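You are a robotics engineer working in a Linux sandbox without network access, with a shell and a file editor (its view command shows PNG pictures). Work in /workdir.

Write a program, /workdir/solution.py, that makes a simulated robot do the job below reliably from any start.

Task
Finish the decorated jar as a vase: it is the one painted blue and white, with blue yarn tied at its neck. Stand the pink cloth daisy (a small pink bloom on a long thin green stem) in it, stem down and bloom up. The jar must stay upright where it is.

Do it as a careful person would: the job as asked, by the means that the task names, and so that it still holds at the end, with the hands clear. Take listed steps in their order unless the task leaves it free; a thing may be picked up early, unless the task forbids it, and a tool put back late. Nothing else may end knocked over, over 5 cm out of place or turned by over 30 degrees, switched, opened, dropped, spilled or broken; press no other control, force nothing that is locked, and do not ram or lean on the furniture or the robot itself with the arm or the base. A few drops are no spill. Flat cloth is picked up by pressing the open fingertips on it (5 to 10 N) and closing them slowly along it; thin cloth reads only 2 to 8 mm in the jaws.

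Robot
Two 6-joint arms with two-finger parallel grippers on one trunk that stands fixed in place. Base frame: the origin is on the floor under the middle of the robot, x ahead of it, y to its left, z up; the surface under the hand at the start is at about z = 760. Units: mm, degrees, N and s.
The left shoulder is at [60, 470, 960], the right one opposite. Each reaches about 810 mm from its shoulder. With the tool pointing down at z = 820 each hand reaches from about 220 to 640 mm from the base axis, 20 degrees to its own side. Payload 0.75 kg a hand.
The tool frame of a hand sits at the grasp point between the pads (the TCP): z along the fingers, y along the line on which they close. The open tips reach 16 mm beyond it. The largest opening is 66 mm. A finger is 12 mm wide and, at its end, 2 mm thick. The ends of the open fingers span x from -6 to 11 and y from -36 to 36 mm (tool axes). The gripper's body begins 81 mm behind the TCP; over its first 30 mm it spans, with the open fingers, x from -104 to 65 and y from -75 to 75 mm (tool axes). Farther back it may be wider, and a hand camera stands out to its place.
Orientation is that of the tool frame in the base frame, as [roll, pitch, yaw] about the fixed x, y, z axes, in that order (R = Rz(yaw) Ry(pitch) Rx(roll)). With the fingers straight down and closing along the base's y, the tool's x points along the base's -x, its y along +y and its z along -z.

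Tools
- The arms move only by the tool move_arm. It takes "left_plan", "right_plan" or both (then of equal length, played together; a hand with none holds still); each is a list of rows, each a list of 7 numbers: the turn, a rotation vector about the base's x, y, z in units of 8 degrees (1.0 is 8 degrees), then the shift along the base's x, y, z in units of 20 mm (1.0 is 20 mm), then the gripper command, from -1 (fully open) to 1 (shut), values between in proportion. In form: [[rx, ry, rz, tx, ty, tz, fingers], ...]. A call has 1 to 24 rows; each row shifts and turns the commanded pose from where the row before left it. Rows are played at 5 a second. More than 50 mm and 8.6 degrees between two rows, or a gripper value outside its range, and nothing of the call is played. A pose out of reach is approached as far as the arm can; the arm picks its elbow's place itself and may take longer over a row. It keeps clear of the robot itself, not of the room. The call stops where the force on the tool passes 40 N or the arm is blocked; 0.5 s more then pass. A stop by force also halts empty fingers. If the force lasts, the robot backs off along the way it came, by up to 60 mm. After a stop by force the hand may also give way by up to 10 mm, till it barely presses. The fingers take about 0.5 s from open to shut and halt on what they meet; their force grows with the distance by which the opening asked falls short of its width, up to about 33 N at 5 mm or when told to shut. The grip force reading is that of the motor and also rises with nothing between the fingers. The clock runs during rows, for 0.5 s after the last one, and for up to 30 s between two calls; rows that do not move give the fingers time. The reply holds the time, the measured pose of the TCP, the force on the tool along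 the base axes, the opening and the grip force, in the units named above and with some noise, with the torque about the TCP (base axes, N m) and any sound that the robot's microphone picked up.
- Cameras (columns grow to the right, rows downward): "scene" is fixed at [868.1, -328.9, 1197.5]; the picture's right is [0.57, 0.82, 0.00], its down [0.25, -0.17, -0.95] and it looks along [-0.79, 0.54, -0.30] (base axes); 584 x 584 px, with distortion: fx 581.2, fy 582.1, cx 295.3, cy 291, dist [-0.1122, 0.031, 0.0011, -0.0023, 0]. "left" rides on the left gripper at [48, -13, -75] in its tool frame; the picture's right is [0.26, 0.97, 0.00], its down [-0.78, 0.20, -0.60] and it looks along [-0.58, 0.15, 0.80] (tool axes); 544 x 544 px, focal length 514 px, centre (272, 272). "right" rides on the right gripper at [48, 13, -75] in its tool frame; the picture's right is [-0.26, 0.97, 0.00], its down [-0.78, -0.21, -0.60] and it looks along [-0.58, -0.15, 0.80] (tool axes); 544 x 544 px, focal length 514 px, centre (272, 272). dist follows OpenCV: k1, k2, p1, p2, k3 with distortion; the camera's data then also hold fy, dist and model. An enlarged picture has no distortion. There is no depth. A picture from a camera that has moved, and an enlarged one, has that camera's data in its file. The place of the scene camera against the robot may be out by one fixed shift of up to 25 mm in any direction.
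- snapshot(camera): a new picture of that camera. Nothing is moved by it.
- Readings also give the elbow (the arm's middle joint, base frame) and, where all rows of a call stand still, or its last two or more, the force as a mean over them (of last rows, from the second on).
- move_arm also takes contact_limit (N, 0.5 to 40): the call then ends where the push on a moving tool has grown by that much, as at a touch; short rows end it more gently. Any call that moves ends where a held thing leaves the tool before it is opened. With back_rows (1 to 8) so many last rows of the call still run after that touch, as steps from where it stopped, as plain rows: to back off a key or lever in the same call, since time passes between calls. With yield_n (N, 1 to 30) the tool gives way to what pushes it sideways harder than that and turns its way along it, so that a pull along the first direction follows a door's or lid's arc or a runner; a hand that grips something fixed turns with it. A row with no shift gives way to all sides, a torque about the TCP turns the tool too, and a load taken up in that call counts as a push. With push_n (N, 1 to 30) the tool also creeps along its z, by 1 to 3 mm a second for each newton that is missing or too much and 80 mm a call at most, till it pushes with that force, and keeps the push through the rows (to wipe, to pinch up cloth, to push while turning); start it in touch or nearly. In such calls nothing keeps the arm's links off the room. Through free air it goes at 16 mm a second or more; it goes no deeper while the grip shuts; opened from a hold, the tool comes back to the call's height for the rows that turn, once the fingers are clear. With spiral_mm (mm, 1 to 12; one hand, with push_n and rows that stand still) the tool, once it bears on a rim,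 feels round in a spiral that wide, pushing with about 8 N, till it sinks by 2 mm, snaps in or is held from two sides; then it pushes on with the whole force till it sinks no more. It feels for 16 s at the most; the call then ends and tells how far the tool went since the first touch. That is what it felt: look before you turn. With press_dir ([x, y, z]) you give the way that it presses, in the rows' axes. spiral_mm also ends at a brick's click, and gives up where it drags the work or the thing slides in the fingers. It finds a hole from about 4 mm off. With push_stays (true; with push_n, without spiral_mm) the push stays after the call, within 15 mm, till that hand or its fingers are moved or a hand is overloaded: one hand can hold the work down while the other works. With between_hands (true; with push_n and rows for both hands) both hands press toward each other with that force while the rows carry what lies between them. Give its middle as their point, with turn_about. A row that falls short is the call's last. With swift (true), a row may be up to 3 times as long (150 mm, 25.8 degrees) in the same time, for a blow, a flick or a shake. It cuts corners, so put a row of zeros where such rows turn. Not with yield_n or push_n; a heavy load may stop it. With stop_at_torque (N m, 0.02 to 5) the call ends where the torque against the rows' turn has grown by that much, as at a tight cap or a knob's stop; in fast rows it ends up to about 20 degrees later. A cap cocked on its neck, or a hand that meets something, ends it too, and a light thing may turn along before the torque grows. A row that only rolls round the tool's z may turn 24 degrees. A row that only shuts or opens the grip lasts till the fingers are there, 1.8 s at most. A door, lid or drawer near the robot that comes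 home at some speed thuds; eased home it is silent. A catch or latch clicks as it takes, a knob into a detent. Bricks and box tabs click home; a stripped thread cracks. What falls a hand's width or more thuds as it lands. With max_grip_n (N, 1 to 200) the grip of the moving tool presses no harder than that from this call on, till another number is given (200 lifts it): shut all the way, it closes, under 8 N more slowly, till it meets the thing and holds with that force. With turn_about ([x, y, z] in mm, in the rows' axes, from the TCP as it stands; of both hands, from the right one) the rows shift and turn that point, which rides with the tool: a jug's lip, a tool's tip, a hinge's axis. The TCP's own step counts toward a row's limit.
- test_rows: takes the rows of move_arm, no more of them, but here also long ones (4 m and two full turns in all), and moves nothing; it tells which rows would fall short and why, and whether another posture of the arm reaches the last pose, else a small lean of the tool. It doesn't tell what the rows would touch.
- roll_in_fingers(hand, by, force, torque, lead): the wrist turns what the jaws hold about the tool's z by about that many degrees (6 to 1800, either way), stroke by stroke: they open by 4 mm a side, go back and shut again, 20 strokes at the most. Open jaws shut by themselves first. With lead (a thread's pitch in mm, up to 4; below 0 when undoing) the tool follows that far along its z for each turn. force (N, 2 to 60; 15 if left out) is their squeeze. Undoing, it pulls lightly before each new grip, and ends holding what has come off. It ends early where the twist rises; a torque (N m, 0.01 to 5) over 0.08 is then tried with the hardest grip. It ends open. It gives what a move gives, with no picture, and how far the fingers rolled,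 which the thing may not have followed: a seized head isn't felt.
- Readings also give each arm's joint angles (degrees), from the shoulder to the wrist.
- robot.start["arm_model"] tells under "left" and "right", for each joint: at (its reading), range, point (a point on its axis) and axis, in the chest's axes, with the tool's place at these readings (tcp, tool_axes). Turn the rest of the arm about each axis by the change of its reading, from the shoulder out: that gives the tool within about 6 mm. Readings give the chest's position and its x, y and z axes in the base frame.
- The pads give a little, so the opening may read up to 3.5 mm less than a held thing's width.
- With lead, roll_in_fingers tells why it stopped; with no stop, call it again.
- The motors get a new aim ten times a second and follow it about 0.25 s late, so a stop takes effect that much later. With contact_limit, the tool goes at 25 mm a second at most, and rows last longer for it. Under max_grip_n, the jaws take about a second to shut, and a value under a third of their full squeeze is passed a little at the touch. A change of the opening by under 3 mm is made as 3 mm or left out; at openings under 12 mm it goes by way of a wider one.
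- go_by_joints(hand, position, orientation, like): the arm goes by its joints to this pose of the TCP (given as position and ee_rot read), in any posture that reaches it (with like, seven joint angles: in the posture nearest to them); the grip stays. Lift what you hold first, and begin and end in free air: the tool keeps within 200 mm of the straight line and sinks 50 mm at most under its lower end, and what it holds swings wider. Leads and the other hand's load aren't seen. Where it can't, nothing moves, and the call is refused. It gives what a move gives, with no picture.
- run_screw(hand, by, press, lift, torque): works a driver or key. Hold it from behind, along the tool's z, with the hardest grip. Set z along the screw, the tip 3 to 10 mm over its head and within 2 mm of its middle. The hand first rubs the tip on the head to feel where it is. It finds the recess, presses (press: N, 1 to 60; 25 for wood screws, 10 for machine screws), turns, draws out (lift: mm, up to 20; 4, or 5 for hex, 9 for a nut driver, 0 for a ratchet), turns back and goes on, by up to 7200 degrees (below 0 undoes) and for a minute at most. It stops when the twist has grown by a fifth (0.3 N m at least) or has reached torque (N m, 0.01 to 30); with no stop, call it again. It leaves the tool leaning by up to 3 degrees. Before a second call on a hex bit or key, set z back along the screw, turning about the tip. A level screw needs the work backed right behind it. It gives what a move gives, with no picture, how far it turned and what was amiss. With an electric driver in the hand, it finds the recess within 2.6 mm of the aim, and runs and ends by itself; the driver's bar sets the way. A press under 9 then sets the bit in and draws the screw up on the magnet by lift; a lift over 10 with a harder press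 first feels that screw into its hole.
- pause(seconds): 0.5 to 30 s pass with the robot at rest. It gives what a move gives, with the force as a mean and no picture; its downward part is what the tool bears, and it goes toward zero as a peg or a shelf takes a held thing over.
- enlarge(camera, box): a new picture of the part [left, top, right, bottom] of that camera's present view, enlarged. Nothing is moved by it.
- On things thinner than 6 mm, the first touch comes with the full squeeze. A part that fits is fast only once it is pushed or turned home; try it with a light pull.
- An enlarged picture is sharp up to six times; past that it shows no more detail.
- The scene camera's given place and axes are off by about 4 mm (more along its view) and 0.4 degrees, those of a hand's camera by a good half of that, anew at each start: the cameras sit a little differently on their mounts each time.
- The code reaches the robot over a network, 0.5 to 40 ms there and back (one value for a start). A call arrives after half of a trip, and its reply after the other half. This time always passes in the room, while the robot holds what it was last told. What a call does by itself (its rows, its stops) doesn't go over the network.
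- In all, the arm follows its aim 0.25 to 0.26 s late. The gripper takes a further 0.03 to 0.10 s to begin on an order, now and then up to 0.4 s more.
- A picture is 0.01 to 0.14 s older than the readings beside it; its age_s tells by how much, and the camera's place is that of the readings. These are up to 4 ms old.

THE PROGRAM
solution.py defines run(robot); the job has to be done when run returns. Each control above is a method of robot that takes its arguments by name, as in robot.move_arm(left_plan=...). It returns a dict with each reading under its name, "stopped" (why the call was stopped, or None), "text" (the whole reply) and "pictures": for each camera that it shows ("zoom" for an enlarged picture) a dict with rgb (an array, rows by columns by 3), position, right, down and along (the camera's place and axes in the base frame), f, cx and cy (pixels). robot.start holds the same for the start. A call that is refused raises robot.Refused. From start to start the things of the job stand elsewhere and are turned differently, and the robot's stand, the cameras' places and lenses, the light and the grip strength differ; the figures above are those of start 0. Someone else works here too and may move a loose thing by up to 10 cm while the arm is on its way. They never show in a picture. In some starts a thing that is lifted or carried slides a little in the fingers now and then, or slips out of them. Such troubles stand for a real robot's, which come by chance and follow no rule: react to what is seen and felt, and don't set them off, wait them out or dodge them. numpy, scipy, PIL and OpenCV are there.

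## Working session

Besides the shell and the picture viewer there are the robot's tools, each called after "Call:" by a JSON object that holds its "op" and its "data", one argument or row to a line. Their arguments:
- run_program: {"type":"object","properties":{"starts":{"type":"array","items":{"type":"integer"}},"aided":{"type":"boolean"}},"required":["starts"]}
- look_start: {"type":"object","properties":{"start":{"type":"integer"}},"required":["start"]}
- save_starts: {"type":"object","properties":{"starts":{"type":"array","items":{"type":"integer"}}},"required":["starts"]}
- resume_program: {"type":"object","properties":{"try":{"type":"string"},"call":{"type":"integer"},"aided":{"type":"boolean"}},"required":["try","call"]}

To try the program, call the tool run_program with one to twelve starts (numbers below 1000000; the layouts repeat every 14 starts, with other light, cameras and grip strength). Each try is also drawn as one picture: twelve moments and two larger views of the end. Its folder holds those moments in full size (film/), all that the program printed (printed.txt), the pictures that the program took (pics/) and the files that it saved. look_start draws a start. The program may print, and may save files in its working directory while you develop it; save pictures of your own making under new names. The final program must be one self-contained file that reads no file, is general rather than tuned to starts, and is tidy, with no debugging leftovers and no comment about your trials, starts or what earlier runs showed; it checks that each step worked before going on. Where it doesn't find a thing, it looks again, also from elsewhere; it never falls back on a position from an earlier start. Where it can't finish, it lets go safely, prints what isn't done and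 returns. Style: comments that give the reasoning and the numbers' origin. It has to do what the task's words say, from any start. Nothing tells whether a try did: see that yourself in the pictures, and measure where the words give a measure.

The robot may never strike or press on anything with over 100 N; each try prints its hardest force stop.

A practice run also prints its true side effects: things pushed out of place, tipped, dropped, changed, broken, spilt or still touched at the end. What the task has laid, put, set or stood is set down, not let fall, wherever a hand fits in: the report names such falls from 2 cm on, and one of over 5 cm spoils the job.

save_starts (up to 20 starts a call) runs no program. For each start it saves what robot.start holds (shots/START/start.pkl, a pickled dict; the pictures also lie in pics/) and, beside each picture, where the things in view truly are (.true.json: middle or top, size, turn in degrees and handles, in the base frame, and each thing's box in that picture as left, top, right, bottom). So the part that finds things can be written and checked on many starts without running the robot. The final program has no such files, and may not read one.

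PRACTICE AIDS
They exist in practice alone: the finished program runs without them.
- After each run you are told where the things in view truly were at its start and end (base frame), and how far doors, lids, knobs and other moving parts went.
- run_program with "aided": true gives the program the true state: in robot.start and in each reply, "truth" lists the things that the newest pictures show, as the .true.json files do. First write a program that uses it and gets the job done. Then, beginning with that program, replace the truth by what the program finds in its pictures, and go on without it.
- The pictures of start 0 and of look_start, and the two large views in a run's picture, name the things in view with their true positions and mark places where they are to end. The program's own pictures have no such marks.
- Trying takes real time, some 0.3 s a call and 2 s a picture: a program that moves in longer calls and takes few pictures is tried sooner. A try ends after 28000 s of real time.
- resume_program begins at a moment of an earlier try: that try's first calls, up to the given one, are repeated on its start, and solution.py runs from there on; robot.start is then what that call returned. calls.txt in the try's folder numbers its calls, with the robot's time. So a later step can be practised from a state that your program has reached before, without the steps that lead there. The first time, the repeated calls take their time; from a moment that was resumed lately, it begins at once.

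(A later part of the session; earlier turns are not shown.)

```bash
cd /workdir && sed -n 420,900p solution.py
```

```text
            if min(far_a, far_b) > 0 and distance(on_a, on_b) < 12:
                if bloom_sized(size_a, far_a) and bloom_sized(size_b, far_b):
                    places.append((on_a + on_b) / 2)
    return places


def jar_fit(view, places):
    """How well a jar at each place agrees with the picture (up to 1), and its shares of blue and white.

    The jar is blue up to 55 mm and white from there to its shoulder at 110 mm. Blue beside it or ahead of its foot
    counts against a place: that centres the fit and rules out blue things of another size. What the picture cuts
    off lowers the fit of all places alike, or it would pull the jar into the picture.
    """
    towards = flat(view.eye - places.mean(0))
    front = turn(UP, np.arange(-80, 81, 16)) @ towards
    sides = np.outer([-47, -43, 43, 47], np.cross(UP, towards))

    def mean_at(image, ring, heights):
        points = places[:, None] + (ring[:, None] + np.outer(heights, UP)).reshape(-1, 3)
        shown = view.shows(points)
        return view.read(image, points).sum(1) / np.maximum(shown.sum(1), 1) * shown.mean()

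    blue = mean_at(view.blue, 37 * front, np.arange(3, 50, 6.5))
    white = mean_at(view.white, 36 * front, np.arange(64, 106, 8))
    spill = mean_at(view.blue, sides, [12, 24, 36, 48]) + mean_at(view.blue, 46 * front, [0])
    return 0.6 * blue + 0.4 * white - 0.3 * spill, blue, white


def climb_to_jar(views, place):
    """The place near this one where a jar fits all views best, and its fit in the best view that shows both colours."""
    # Two wide passes, since the blue leaves on the white part can put the first guess far out, then a fine one.
    for reach in (50, 30, 10):
        places = place + square_grid(np.linspace(-reach, reach, 17))
        fits = np.array([jar_fit(view, places) for view in views])
        total = fits[:, 0].sum(0)
        weights = np.maximum(total - 0.97 * total.max(), 0) + 1e-9
        place = weights @ places / weights.sum()
    score, blue, white = fits[:, :, total.argmax()].T
    return np.max(score * (blue > 0.55) * (white > 0.3)), place


def find_jar(views, in_reach):
    """The middle of the jar's foot, or None if no view shows more than half of it."""
    guesses = []
    for view in views:
        for ray, size in spots(view, view.blue):
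            # The blue band's face is about 4400 mm2; its middle is 28 mm up and as far ahead of the jar's axis.
            face = view.down_to(ray, TABLE_Z + 28)
            place = face - 28 * UP + 28 * flat(ray)
            if 400 < size * distance(face, view.eye) ** 2 < 11000 and in_reach(place):
                if all(distance(place, guess) > 20 for guess in guesses):
                    guesses.append(place)
    return max([(0.5, None)] + [climb_to_jar(views, guess) for guess in guesses], key=lambda found: found[0])[1]


def stem_evidence(view, points, axes):
    """For lines sampled at points (n, m, 3): how much each sample looks like a piece of stem, -0.3 to 1.

    The cloth is green too, so colour is not enough. A stem differs from what lies on both sides of it in the same
    way, is a purer green than that, and hardly changes along its length.
    """
    middle = view.project(points)
    step = view.project(points + STEM_RADIUS * unit(np.cross(axes[:, None], points - view.eye))) - middle
    left, inner_a, inner_b, right = (sample(view.tint, middle + k * step) for k in (-1.9, -0.35, 0.35, 1.9))
    inner = (inner_a + inner_b) / 2
    contrast = np.sqrt(np.maximum(((inner - left) * (inner - right)).sum(-1), 0))
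    greener = np.minimum(inner_a[..., 0], inner_b[..., 0]) - np.maximum(left[..., 0], right[..., 0])
    change = distance(inner[:, 1:], inner[:, :-1])
    change = np.minimum(np.c_[change[:, :1], change], np.c_[change, change[:, -1:]])
    green = ramp(inner[..., 0], 0.05, 0.22) * ramp(inner[..., 1], 0.0, 0.08)
    # The print's own grain makes about 0.04 in these units, a plainly visible stem 0.2.
    evidence = (contrast + np.clip(greener, -0.1, 0.1) - 1.5 * change - 0.04) / 0.15
    return np.clip(evidence, -0.3, 1) * green * view.inside(middle)


# The stem in one view: how many mm of it were seen, its line, and the samples' places along it with their evidence.
Trace = namedtuple("Trace", "view seen rod marks evidence")


def trace(view, guess, pivot, spin, swing, slide, span):
    """The best line within this swing about the spin axis and this sideways slide of the guess.

    Pivot and span are measured from the daisy's top. The first pass steps by less than the stem's radius, so that
    it cannot be missed; the second refines it.
    """
    marks = np.linspace(*span, 36)
    centre, axis = guess.at(pivot), guess.axis
    pitch = np.degrees(STEM_RADIUS / np.abs(marks - pivot).max())
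    for turns, slides in ((np.arange(-swing, swing, pitch), np.arange(-slide, slide + 0.1, 1.25)),
                          (np.linspace(-1.5, 1.5, 13) * pitch, np.linspace(-1.5, 1.5, 11))):
        axes = np.repeat(turn(spin, turns) @ axis, len(slides), 0)
        centres = centre + unit(np.cross(spin, axes)) * np.tile(slides, len(turns))[:, None]
        evidence = stem_evidence(view, centres[:, None] + (pivot - marks)[:, None] * axes[:, None], axes)
        best = evidence.sum(1).argmax()
        centre, axis = centres[best], axes[best]
    return Trace(view, evidence[best].mean() * np.ptp(marks), Rod(centre + pivot * axis, axis), marks, evidence[best])


def traces_near(views, guess, pivot, swing, slide, span):
    """The stem's line in each view that shows it near the guess, the clearest first."""
    traces = []
    for view in views:
        marks = np.linspace(*span, 40)
        marks = marks[view.shows(guess.at(marks))]
        side = np.cross(unit(guess.at(pivot) - view.eye), guess.axis)
        # A piece under 20 mm, or one seen within 15 degrees of end on, has no direction to speak of.
        if len(marks) and np.ptp(marks) > 20 and np.linalg.norm(side) > 0.25:
            found = trace(view, guess, pivot, unit(np.cross(guess.axis, side)), swing, slide, marks[[0, -1]])
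            # What the print gives by chance grows with the root of the length and stays under twice that.
            if found.seen > 2 * np.sqrt(np.ptp(marks)):
                traces.append(found)
    return sorted(traces, key=lambda t: -t.seen)


def spread_of(traces):
    """The widest angle between the traces' planes of sight."""
    normals = [np.cross(t.rod.axis, t.rod.top - t.view.eye) for t in traces]
    return max([acute(a, b) for a, b in itertools.combinations(normals, 2)], default=0)


def fuse(guess, traces, slack=np.full(6, 25.0)):
    """The rod that lies in the planes of sight of all traces; what they leave open stays as guessed.

    Slack is the guess's uncertainty (mm) in x, y and z of the top and of the tip; a clear trace is good to 0.5 mm.
    """
    rows, sums = [np.eye(6) / slack], [guess.ends().ravel() / slack]
    for view, _, rod, marks, evidence in traces:
        normal = unit(np.cross(rod.axis, rod.top - view.eye))
        share, weight = marks / DAISY_LENGTH, np.maximum(evidence, 0) / 3
        rows.append(weight[:, None] * np.c_[np.outer(1 - share, normal), np.outer(share, normal)])
        sums.append(weight * (normal @ view.eye))
    top, tip = np.linalg.lstsq(np.vstack(rows), np.concatenate(sums), rcond=None)[0].reshape(2, 3)
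    return Rod(top, top - tip)


def slide_to_bloom(views, rod, reach):
    """Moves the rod along itself till its top is in the bloom. Returns the best view's fit (up to 1) and the Rod."""
    shifts = np.arange(-reach, reach + 0.1, 0.5)
    spokes = turn(rod.axis, np.arange(0, 360, 15)) @ unit(np.cross(rod.axis, views[0].eye - rod.top))

    def ring(view, radius, depth):
        return view.read(view.pink, rod.at(depth - shifts)[:, None] + radius * spokes).mean(1)

    # The petals form a shallow cup: two rings that lie on it should be pink, two just outside it should not.
    fits = np.array([ring(v, 10, 6) + ring(v, 15, 3.5) - ring(v, 27, 1) - ring(v, 27, 7) for v in views]) / 2
    total = fits.sum(0)
    weights = np.maximum(total - 0.85 * total.max(), 0) + 1e-9
    return fits[:, total.argmax()].max(), Rod(rod.at(-weights @ shifts / weights.sum()), rod.axis)


def resting_daisy(view, bloom):
    """The best Trace of all headings from a pink spot; nothing counts as seen if the spot has no bloom's shape."""
    found = trace(view, Rod.resting(bloom, 0.0), 0, UP, 180, 10, (20, DAISY_LENGTH - 8))
    fit, rod = slide_to_bloom([view], found.rod, 20)
    return found._replace(seen=found.seen * (fit > 0.2), rod=rod)


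def stands_in(jar, bloom, views):
    """Whether the bloom's daisy is in the jar: it is high up, off to one side, and two views show a stem to the rim."""
    # With the tip on the jar's floor, the mouth leaves the bloom about 55 mm off the axis. One that hangs on the
    # jar's wall leans farther.
    if max(abs(bloom[2] - STANDING_Z), abs(distance(bloom[:2], jar[:2]) - 55)) > 30:
        return False
    rim = jar + JAR_HEIGHT * UP + (MOUTH_RADIUS - STEM_RADIUS) * flat(bloom - jar)
    return len(traces_near(views, Rod(bloom, bloom - rim), 0, 15, 6, (20, 80))) > 1


def yarn_under(view, daisy, grasp):
    """Whether there is blue on the table where the fingertips will close."""
    along = flat(daisy.axis)
    sweep = square_grid(np.linspace(-1, 1, 21)) @ np.array([10 * along, 13 * np.cross(UP, along), UP])
    return view.read(view.blue, np.r_[daisy.at(grasp.from_top)[:2], TABLE_Z + 2] + sweep).mean() > 0.02


# ---------------------------------------------------------------- the arms

class Arm:
    """One arm: its model, its newest readings and its moves."""

    def __init__(self, robot, name):
        self.robot, self.name = robot, name
        self.grip, self.slipped = OPEN, False
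        self.hold = None  # The daisy in the tool's axes as they are read, while it is in the fingers.
        start = robot.start
        model = start["arm_model"][name]
        self.used = [i for i, (low, high) in enumerate(model["range"]) if high > low]
        self.range = np.array(model["range"])[self.used]
        chest = np.array(start["chest axes"])
        axes = unit(np.array(model["axis"])[self.used]) @ chest
        points = np.vstack([np.array(model["point"])[self.used], model["tcp"]]) @ chest + start["chest position"]
        tool = Rotation.from_matrix((np.array(model["tool_axes"]) @ chest).T).as_matrix()
        # The model is given at the present readings; turn it back to all joints at zero.
        for k, i in enumerate(self.used):
            back = turn(axes[k], -model["at"][i])
            points[k + 1:] = (points[k + 1:] - points[k]) @ back.T + points[k]
            axes[k + 1:] = axes[k + 1:] @ back.T
            tool = back @ tool
        self.axes, self.points, self.tool, self.shoulder = axes, points, tool, points[1]
        self.read(start)
        self.station, self.moved = Station(name, self.position), False
        eye, camera = camera_pose(start["pictures"][name])
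        self.mount = (eye - self.position) @ self.rotation, self.rotation.T @ camera

    def read(self, reply):
        self.position = np.array(reply[self.name + "_position"])
        self.rotation = Rotation.from_euler("xyz", reply[self.name + "_ee_rot"], degrees=True).as_matrix()
        self.joints = np.array(reply[self.name + "_joint angles"])[self.used]
        self.gap, self.squeeze = reply[self.name + "_finger_gap"], reply[self.name + "_grasp_force"]
        self.force = reply[self.name + "_wrist_force"]

    def forward(self, joints):
        """Joint points (n, 7, 3; the last is the TCP) and tool axes (n, 3, 3)."""
        joints = np.atleast_2d(joints)
        rotation, chain = np.eye(3), [np.tile(self.points[0], (len(joints), 1))]
        for k in range(6):
            rotation = rotation @ turn(self.axes[k], joints[:, k])
            chain.append(chain[-1] + rotation @ (self.points[k + 1] - self.points[k]))
        return np.stack(chain, 1), rotation @ self.tool

    def solve(self, position, rotation):
        """Joint angles for a pose, with the elbow up and the wrist bent down as at the start; None if out of reach.

        The last three axes meet in the wrist, so the first three follow from its place alone.
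        """
        ax, (_, shoulder, elbow, _, wrist, _, tcp) = self.axes, self.points
        aim = position + rotation @ self.tool.T @ (wrist - tcp) - shoulder
        upper, fore = elbow - shoulder, wrist - elbow
        a, b, reach = np.linalg.norm([upper, fore, aim], axis=1)
        if not 180 < reach < a + b - 15:  # Neither folded up nor straight; the command leads the arm by up to 15 mm.
            return None
        q = np.zeros(6)
        q[0] = angle_about(ax[0], np.cross(ax[1], UP), aim)
        q[2] = np.degrees(np.arccos((reach ** 2 - a * a - b * b) / (2 * a * b))) - angle_about(ax[2], upper, fore)
        q[1] = angle_about(ax[1], upper + turn(ax[2], q[2]) @ fore, turn(ax[0], -q[0]) @ aim)
        rest = (turn(ax[0], q[0]) @ turn(ax[1], q[1]) @ turn(ax[2], q[2])).T @ rotation @ self.tool.T
        frame = np.array([ax[3], ax[4], np.cross(ax[3], ax[4])])
        q[3:] = Rotation.from_matrix(frame @ rest @ frame.T).as_euler("XYX", degrees=True)
        q[5] *= np.sign(ax[5] @ ax[3])
        return q if self.margin(q) > 0 else None

    def solve_all(self, poses):
        """Joint angles for poses that follow each other; None if one is out of reach or a joint would wrap round."""
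        joints = []
        for pose in poses:
            q = self.solve(*pose)
            if q is None or (joints and np.abs(q - joints[-1]).max() > 70):
                return None
            joints.append(q)
        return np.array(joints)

    def margin(self, q):
        """Degrees to spare. Six are kept for a hand's error; with the wrist within 15 of straight its rolls race."""
        return min((q - self.range[:, 0]).min() - 6, (self.range[:, 1] - q).min() - 6, q[..., 4].min() - 15)

    def balls(self, joints=None, hold=None):
        """Balls (n, m, 4) that cover the arm at these joint angles, and the daisy if it is held."""
        chain, rotation = self.forward(self.joints if joints is None else joints)
        steps = np.linspace(0, 1, 6)[:, None]
        links = [chain[:, None, i] * (1 - steps) + chain[:, None, j] * steps for i, j in ((1, 2), (2, 4))]
        riders, hold = HAND_BALLS, hold or self.hold
        if hold:
            riders = np.r_[riders, np.c_[hold.at(np.linspace(0, DAISY_LENGTH, 8)), [BLOOM_RADIUS] + 7 * [5]]]
        centres = np.concatenate(links + [chain[:, None, 6] + riders[:, :3] @ rotation.transpose(0, 2, 1)], 1)
        radii = np.r_[np.full(12, 38.0), riders[:, 3]]  # The links are about 60 mm square.
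        return np.dstack([centres, np.tile(radii, (len(centres), 1))])

    def faces(self, target):
        """Whether the hand's camera has the target in the middle third of its picture."""
        eye, axes = self.position + self.rotation @ self.mount[0], self.rotation @ self.mount[1]
        return angle_between(axes[:, 2], target - eye) < 9

    def send(self, rows, **options):
        """Plays rows of turn and shift with the present grip. Returns why the call was stopped, or None."""
        plan = np.c_[rows[:, :3] / 8, rows[:, 3:] / 20, np.full(len(rows), self.grip)]
        reply = self.robot.move_arm(**{self.name + "_plan": plan.tolist()}, **options)
        self.read(reply)
        self.moved = True
        return reply["stopped"]

    def play(self, positions, rotations):
        """Moves by the steps between these poses."""
        turns = Rotation.from_matrix(rotations[1:] @ rotations[:-1].transpose(0, 2, 1)).as_rotvec(degrees=True)
        rows = np.c_[turns, np.diff(positions, axis=0)]
        for part in np.array_split(rows, -(-len(rows) // 24)):
            stopped = self.send(part)
            if stopped:
                self.slipped |= "left the tool" in stopped
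                raise Trouble(f"the {self.name} arm {stopped}")

    def follow(self, path):
        chain, rotations = self.forward(path)
        self.play(chain[:, 6], rotations)

    def straight(self, position, rotation, step):
        """One straight move, in rows of this length; a turn counts as the way of a point 250 mm out."""
        swing = Rotation.from_matrix(rotation @ self.rotation.T).as_rotvec()
        count = int(max(distance(position, self.position), 250 * np.linalg.norm(swing)) / step) + 1
        share = np.r_[np.linspace(0, 1, count + 1), 1][:, None]
        self.play(self.position + share * (position - self.position),
                  Rotation.from_rotvec(share * swing).as_matrix() @ self.rotation)

    def touches(self):
        """On a way down, friction reads as an upward push of up to 10 N; a touch adds 2 N for each millimetre."""
        return self.force[2] > 12

    def settle(self, position, rotation, step=10.0, within=2.0):
        """The soft joints come to rest off their command, so what is left of the way is commanded again."""
        for _ in range(4):
            self.straight(position, rotation, step)
            if distance(position, self.position) < within or self.touches():
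                break
        if distance(position, self.position) > 12:
            raise Trouble(f"the {self.name} arm does not get to its place")

    def unjam(self):
        """The elbow is straight at 11 degrees and jams at its stop beyond that; a move by joints bends it again."""
        if self.joints[2] > 15:
            return
        # Such a move is not corrected for the arm's sag, which comes to 35 mm when it is stretched out.
        position = self.position + 40 * flat(self.shoulder - self.position) + 35 * UP
        joints, like = self.solve(position, self.rotation), np.zeros(7)
        if joints is not None:
            like[self.used] = joints
            angles = Rotation.from_matrix(self.rotation).as_euler("xyz", degrees=True)
            self.read(self.robot.go_by_joints(
                hand=self.name, position=position.tolist(), orientation=angles.tolist(), like=like.tolist()))
            self.moved = True

    def fingers(self, grip, **options):
        """The daisy rolls as the fingers close on it, which can end the call early; then it is given again."""
        self.grip, self.slipped = grip, False
        if self.send(np.zeros((6, 6)), **options):
            self.send(np.zeros((6, 6)), **options)


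# ---------------------------------------------------------------- planning
# Costs are in rough degrees of wrist motion. They only rank choices that are all possible.

def jar_gap(balls, jar):
    """Least gap between the balls and the jar."""
    beside = np.maximum(distance(balls[..., :2], jar[:2]) - JAR_RADIUS, 0)
    above = np.maximum(balls[..., 2] - TABLE_Z - JAR_HEIGHT, 0)
    return (np.hypot(beside, above) - balls[..., 3]).min(-1)


def room(balls, jar=None, others=None):
    """Least gap, for each posture, between the balls and the table, the robot's stand, the jar and other balls."""
    centres = balls[..., :3]
    gaps = [centres[..., 2] - TABLE_Z, distance(centres, np.clip(centres, *PLANK)),
            distance(centres[..., :2], POLE) - 60]
    if others is not None:
        others = others.reshape(-1, 4)
        # The other arm's place is uncertain too, by about 20 mm.
        gaps.append((distance(centres[..., None, :], others[:, :3]) - others[:, 3]).min(-1) - 20)
    gap = (np.min(gaps, 0) - balls[..., 3]).min(-1)
    return gap if jar is None else np.minimum(gap, jar_gap(balls, jar))


def sight(eye, targets, balls):
    """Least gap between the balls and the lines from the eye to the targets."""
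    balls, lines = balls.reshape(-1, 4), np.atleast_2d(targets) - eye
    centres = balls[:, :3] - eye
    share = np.clip(centres @ lines.T / (lines ** 2).sum(1), 0, 1)
    return (distance(centres[:, None], share[..., None] * lines) - balls[:, 3:]).min()


# Ways to bend a swing, the mildest first: bulges of the first three joints, and a lead or lag of the wrist.
DETOURS = sorted(itertools.product((0, -12, 12, -25, 25), (0, -8, -18, -32), (0, -14, 14), (0, -0.25, 0.25)),
                 key=lambda d: np.linalg.norm(np.multiply(d, (1, 0.8, 0.8, 40))))


def route(arm, start, goal, jar, others=None, hold=None):
    """Joint angles, one set for each row, of a clear swing from start to goal; None if there is none."""
    def path_of(count, *detour):
        share = (1 - np.cos(np.linspace(0, np.pi, count + 1)))[:, None] / 2
        bulge = np.r_[detour[:3], detour[3] * (goal - start)[3:]]
        return start + share * (goal - start) + np.sin(np.pi * share) * bulge

    for detour in DETOURS:
        path = path_of(30, *detour)
        # The elbow must not come near straight, where the robot might choose to flip it.
        if path[:, 2].min() < min(30, start[2], goal[2]) - 0.1 or arm.margin(path) < min(0, arm.margin(start)) - 0.1:
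            continue
        balls = arm.balls(path, hold)
        # Keep 45 mm from what is known, for sag and lag, and 75 mm from the table, for the low things on it.
        gaps = np.minimum(room(balls, jar, others), 0.6 * (balls[..., 2] - balls[..., 3] - TABLE_Z).min(1))
        # The ends may be closer than that; from them the gap has to widen with the way gone.
        travel = np.r_[0, np.cumsum(distance(balls[1:], balls[:-1]).max(1))]
        wanted = np.minimum(45, np.minimum(gaps[0] + travel / 8, gaps[-1] + (travel[-1] - travel) / 8) - 6)
        if (gaps >= wanted).all():
            # At most 40 mm and 0.12 rad a row, safely under the 50 mm and 8.6 degrees allowed.
            chain, rotations = arm.forward(path)
            swings = Rotation.from_matrix(rotations[1:] @ rotations[:-1].transpose(0, 2, 1)).magnitude()
            rows = 30 * max(distance(chain[1:, 6], chain[:-1, 6]).max() / 40, swings.max() / 0.12)
            return path_of(int(rows) + 2, *detour)
    return None


# A way to take the daisy from above: the place on its stem, the side of the hand's camera (-1: towards the tip),
# the fingers' tilt towards the tip and their roll about the stem.
Grasp = namedtuple("Grasp", "from_top side tilt roll")
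# The stem is bare between the bloom's cup (to 14 mm from the top) and the leaves (43 to 115 mm), and below those.
# Only a hold near the top stays above the jar's rim; the two low ones serve to fetch the daisy to a better place.
# Tilted fingers overhang the bloom, so they keep farther from it.
GRASPS = [Grasp(*g) for g in itertools.product((32, 38, 135, 170), (-1, 1), (5, 15, -5, 25, -15, -30), (0, 10, -10))
          if g[0] == (38 if g[2] > 15 else 32) or g[0] > 115]


def grasp_pose(daisy, grasp, over_yarn=False):
    """The tool's true pose for a grasp.

    For a stem that lies flat the fingertips are on the table. Over yarn they keep 5 mm up, as far as that leaves them
    4 mm under the stem's middle.
    """
    across = unit(np.cross(UP, daisy.axis))
    y, z = -grasp.side * across, turn(across, grasp.tilt) @ np.cross(across, daisy.axis)
    rotation = turn(daisy.axis, grasp.roll) @ np.column_stack([np.cross(y, z), y, z])
    position = daisy.at(grasp.from_top) - rotation @ PINCH
    lowest = (position + FINGERTIPS @ rotation.T)[:, 2].min()
    floor = np.clip(daisy.at(grasp.from_top)[2] - 4, TABLE_Z, TABLE_Z + 5 * over_yarn)
    return position + max(floor - lowest, 0) * UP, rotation


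def approach(position, rotation, height):
    """The pose at this height over a grasp.

    The last 16 mm are plumb. Above them the hand backs off along its camera's line of sight to the pinch, which
    keeps the stem in the picture.
    """
    back = rotation @ np.array([0.5, 0, -1])
    return position + 16 * UP + (height - 16) * back / back[2], rotation


def upright_pose(hold, heading, jar, tip_height, lean=0.0):
    """Tool pose with the fingers on this heading and the stem in the jar's neck, its tip this high over the table."""
    rotation = align(hold.axis, UP)
    rotation = turn(level(heading + 90), lean) @ turn(UP, angle_about(UP, rotation[:, 2], level(heading))) @ rotation
    tip = Rod(jar + (JAR_HEIGHT - 25) * UP, rotation @ hold.axis).at_height(TABLE_Z + tip_height)
    return tip - rotation @ hold.tip, rotation


def rim_gap(hold, jar):
    """Gap between hand and jar when a daisy held in this way stands on the jar's floor."""
    position, rotation = upright_pose(hold, 0.0, jar, JAR_FLOOR, LEAN)
    return jar_gap(np.c_[position + HAND_BALLS[:, :3] @ rotation.T, HAND_BALLS[:, 3]], jar)


def over_mouth(jar):
    """Points of the stem over the jar that the cameras should see."""
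    return jar + np.outer(JAR_HEIGHT + np.array([10, 70, 130]), UP)


def bloom_zone(jar):
    """The ball that holds the bloom of a standing daisy, whichever way it leans."""
    return np.array([[*jar[:2], STANDING_Z, 90.0]])


def insertions(arm, hold, jar):
    """Yields (heading, joint angles from over the mouth to the end of the retreat) for all headings in reach."""
    for heading in range(0, 360, 10):
        position, rotation = upright_pose(hold, heading, jar, JAR_FLOOR, LEAN)
        joints = arm.solve_all([upright_pose(hold, heading, jar, JAR_HEIGHT + 60), upright_pose(hold, heading, jar, 60),
                                (position, rotation), (position - RETREAT * level(heading), rotation)])
        if joints is not None and room(arm.balls(joints, hold)[:, :-8]).min() > 15:
            yield heading, joints


class Carry(namedtuple("Carry", "cost heading joints path")):
    """The swing to the jar, and the joint angles of the insertion that follows it."""

    def postures(self):
        return np.r_[self.joints, self.path[::3]]


def plan_carry(arm, start, hold, jar, eye, avoid=()):
    """The best Carry from these joint angles, or None.

    Good ones leave the joints room for corrections, do not hide the stem from the eye and keep off the headings
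    to avoid.
    """
    options = []
```

Call:
{"op": "run_program", "data": {
  "starts": [504,505,506,507,508,509,510,511,512,513,514,515]
}}

```text
start 504: the program ran to its end; ended at 78 s after 88 calls; force stops 0; side effects: none; picture: runs/028_start504/film.png
truly, at the start (base frame, mm): cloth daisy middle [455.0, 115.0, 781.0], turned 91.0 degrees; leaf-patterned jar middle [405.0, -64.0, 827.0], turned -32.0 degrees
truly, at the end (base frame, mm): cloth daisy middle [405.0, -64.0, 869.0], turned -16.0 degrees; leaf-patterned jar middle [405.0, -64.0, 827.0], turned -32.0 degrees
truly, parts that move: banding wheel head turns from 0 (shut) to 360 (open) degrees: -0 at the start, -0 to -0 on the way, -0 at the end
The daisy stands in the jar.

start 505: the program ran to its end; ended at 88 s after 104 calls; force stops 0; side effects: none; picture: runs/028_start505/film.png
truly, at the start (base frame, mm): cloth daisy middle [405.0, 232.0, 781.0], turned -93.0 degrees; leaf-patterned jar middle [536.0, -87.0, 827.0], turned 67.0 degrees; banding wheel head middle [630.0, 320.0, 814.0], turned to -0.0 degrees (shut 0.0, open 360.0)
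truly, at the end (base frame, mm): cloth daisy middle [538.0, -86.0, 868.0], turned -78.0 degrees; leaf-patterned jar middle [536.0, -87.0, 827.0], turned 67.0 degrees; length of yarn middle [592.0, -238.0, 767.0]; banding wheel head middle [630.0, 320.0, 814.0], turned to -0.0 degrees (shut 0.0, open 360.0)
truly, parts that move: banding wheel head turns from 0 (shut) to 360 (open) degrees: -0 at the start, -0 to -0 on the way, -0 at the end; white tea light button slides from 0 (shut) to 2 (open) mm: -0 at the start, -0 to -0 on the way, -0 at the end
Trouble: the daisy is no longer where it was seen
The daisy stands in the jar.

start 506: the program ran to its end; ended at 140 s after 153 calls; force stops 0; side effects: none; picture: runs/028_start506/film.png
truly, at the start (base frame, mm): cloth daisy middle [216.0, -702.0, 781.0], turned -162.0 degrees; leaf-patterned jar middle [34.0, -927.0, 827.0], turned 44.0 degrees
truly, at the end (base frame, mm): cloth daisy middle [33.0, -933.0, 868.0], turned -164.0 degrees; leaf-patterned jar middle [34.0, -927.0, 827.0], turned 44.0 degrees; length of yarn middle [27.0, -1088.0, 767.0]; banding wheel head middle [420.0, -1030.0, 814.0], turned to -0.0 degrees (shut 0.0, open 360.0); banding wheel middle [420.0, -1030.0, 781.0], turned -180.0 degrees; blue paint pot lid middle [345.0, -1205.0, 818.0], turned -170.0 degrees
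truly, parts that move: banding wheel head turns from 0 (shut) to 360 (open) degrees: -0 at the start, -0 to -0 on the way, -0 at the end
Trouble: the daisy has left the fingers
The daisy stands in the jar.

start 507: the program ran to its end; ended at 65 s after 76 calls; force stops 0; side effects: none; picture: runs/028_start507/film.png
truly, at the start (base frame, mm): cloth daisy middle [390.0, 196.0, 780.0], turned -137.0 degrees; leaf-patterned jar middle [545.0, 79.0, 827.0], turned 99.0 degrees; length of yarn middle [465.0, 102.0, 767.0]; banding wheel head middle [630.0, 520.0, 814.0], turned to -0.0 degrees (shut 0.0, open 360.0)
truly, at the end (base frame, mm): cloth daisy middle [544.0, 77.0, 869.0], turned -94.0 degrees; leaf-patterned jar middle [545.0, 79.0, 827.0], turned 99.0 degrees; length of yarn middle [465.0, 103.0, 767.0]; banding wheel head middle [630.0, 520.0, 814.0], turned to -0.0 degrees (shut 0.0, open 360.0)
truly, parts that move: banding wheel head turns from 0 (shut) to 360 (open) degrees: -0 at the start, -0 to -0 on the way, -0 at the end; white tea light button slides from 0 (shut) to 2 (open) mm: -0 at the start, -0 to -0 on the way, -0 at the end
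The daisy stands in the jar.

start 508: the program ran to its end; ended at 75 s after 83 calls; force stops 0; side effects: none; picture: runs/028_start508/film.png
truly, at the start (base frame, mm): cloth daisy middle [406.0, 242.0, 781.0], turned -35.0 degrees; leaf-patterned jar middle [411.0, -44.0, 827.0], turned 176.0 degrees; length of yarn middle [536.0, 58.0, 767.0]
truly, at the end (base frame, mm): cloth daisy middle [409.0, -45.0, 869.0], turned -104.0 degrees; leaf-patterned jar middle [411.0, -44.0, 827.0], turned 176.0 degrees; length of yarn middle [536.0, 58.0, 767.0]
truly, parts that move: banding wheel head turns from 0 (shut) to 360 (open) degrees: -0 at the start, -0 to -0 on the way, -0 at the end
The daisy stands in the jar.

start 509: the program ran to its end; ended at 68 s after 79 calls; force stops 0; side effects: none; picture: runs/028_start509/film.png
truly, at the start (base frame, mm): cloth daisy middle [377.0, 164.0, 781.0], turned -150.0 degrees; leaf-patterned jar middle [488.0, -59.0, 827.0], turned -97.0 degrees; length of yarn middle [396.0, 74.0, 752.0]
truly, at the end (base frame, mm): cloth daisy middle [490.0, -58.0, 869.0], turned -75.0 degrees; leaf-patterned jar middle [488.0, -59.0, 827.0], turned -97.0 degrees; length of yarn middle [396.0, 74.0, 752.0]
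truly, parts that move: banding wheel head turns from 0 (shut) to 360 (open) degrees: -0 at the start, -0 to -0 on the way, -0 at the end
The daisy stands in the jar.

start 510: the program ran to its end; ended at 79 s after 102 calls; force stops 0; side effects: none; picture: runs/028_start510/film.png
truly, at the start (base frame, mm): cloth daisy middle [498.0, 105.0, 781.0], turned 75.0 degrees; leaf-patterned jar middle [458.0, -85.0, 827.0], turned 63.0 degrees; length of yarn middle [487.0, -241.0, 708.0]
truly, at the end (base frame, mm): cloth daisy middle [476.0, -96.0, 860.0], turned -26.0 degrees; leaf-patterned jar middle [458.0, -85.0, 827.0], turned 63.0 degrees; length of yarn middle [487.0, -241.0, 708.0]
truly, parts that move: banding wheel head turns from 0 (shut) to 360 (open) degrees: -0 at the start, -0 to -0 on the way, -0 at the end
Trouble: the daisy is no longer where it was seen
The daisy stands in the jar.

start 511: the program ran to its end; ended at 72 s after 83 calls; force stops 0; side effects: none; picture: runs/028_start511/film.png
truly, at the start (base frame, mm): cloth daisy middle [419.0, 75.0, 781.0], turned 98.0 degrees; leaf-patterned jar middle [443.0, -114.0, 827.0], turned 1.0 degrees; length of yarn middle [327.0, -226.0, 767.0]
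truly, at the end (base frame, mm): cloth daisy middle [442.0, -114.0, 869.0], turned -26.0 degrees; leaf-patterned jar middle [443.0, -114.0, 827.0], turned 1.0 degrees; length of yarn middle [327.0, -226.0, 767.0]
truly, parts that move: banding wheel head turns from 0 (shut) to 360 (open) degrees: -0 at the start, -0 to -0 on the way, -0 at the end
The daisy stands in the jar.

start 512: the program ran to its end; ended at 72 s after 79 calls; force stops 0; side effects: none; picture: runs/028_start512/film.png
truly, at the start (base frame, mm): cloth daisy middle [459.0, 78.0, 781.0], turned 7.0 degrees; leaf-patterned jar middle [489.0, -51.0, 827.0], turned 152.0 degrees
truly, at the end (base frame, mm): cloth daisy middle [490.0, -38.0, 867.0], turned 0.0 degrees; leaf-patterned jar middle [489.0, -51.0, 827.0], turned 152.0 degrees; length of yarn middle [618.0, -169.0, 768.0]
truly, parts that move: banding wheel head turns from 0 (shut) to 360 (open) degrees: -0 at the start, -0 to -0 on the way, -0 at the end
The daisy stands in the jar.

start 513: the program ran to its end; ended at 71 s after 82 calls; force stops 0; side effects: none; picture: runs/028_start513/film.png
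truly, at the start (base frame, mm): cloth daisy middle [333.0, 88.0, 781.0], turned -72.0 degrees; leaf-patterned jar middle [460.0, -29.0, 827.0], turned -79.0 degrees; length of yarn middle [326.0, 65.0, 763.0]
truly, at the end (base frame, mm): cloth daisy middle [460.0, -32.0, 868.0], turned -16.0 degrees; leaf-patterned jar middle [460.0, -29.0, 827.0], turned -79.0 degrees; length of yarn middle [325.0, 65.0, 763.0]
truly, parts that move: banding wheel head turns from 0 (shut) to 360 (open) degrees: -0 at the start, -0 to -0 on the way, -0 at the end
The daisy stands in the jar.

start 514: the program ran to its end; ended at 67 s after 84 calls; force stops 0; side effects: none; picture: runs/028_start514/film.png
truly, at the start (base frame, mm): cloth daisy middle [370.0, 248.0, 781.0], turned -93.0 degrees; leaf-patterned jar middle [473.0, -84.0, 827.0], turned -82.0 degrees; length of yarn middle [358.0, 28.0, 710.0]
truly, at the end (base frame, mm): cloth daisy middle [475.0, -83.0, 869.0], turned -72.0 degrees; leaf-patterned jar middle [473.0, -84.0, 827.0], turned -82.0 degrees; length of yarn middle [358.0, 28.0, 710.0]
truly, parts that move: banding wheel head turns from 0 (shut) to 360 (open) degrees: -0 at the start, -0 to -0 on the way, -0 at the end
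The daisy stands in the jar.

start 515: the program ran to its end; ended at 74 s after 80 calls; force stops 0; side effects: none; picture: runs/028_start515/film.png
truly, at the start (base frame, mm): cloth daisy middle [443.0, 162.0, 781.0], turned -106.0 degrees; leaf-patterned jar middle [503.0, -88.0, 827.0], turned -121.0 degrees; length of yarn middle [468.0, 69.0, 762.0]
truly, at the end (base frame, mm): cloth daisy middle [506.0, -87.0, 869.0], turned -31.0 degrees; leaf-patterned jar middle [503.0, -88.0, 827.0], turned -121.0 degrees; length of yarn middle [468.0, 69.0, 762.0]
truly, parts that move: banding wheel head turns from 0 (shut) to 360 (open) degrees: -0 at the start, -0 to -0 on the way, -0 at the end
The daisy stands in the jar.
```

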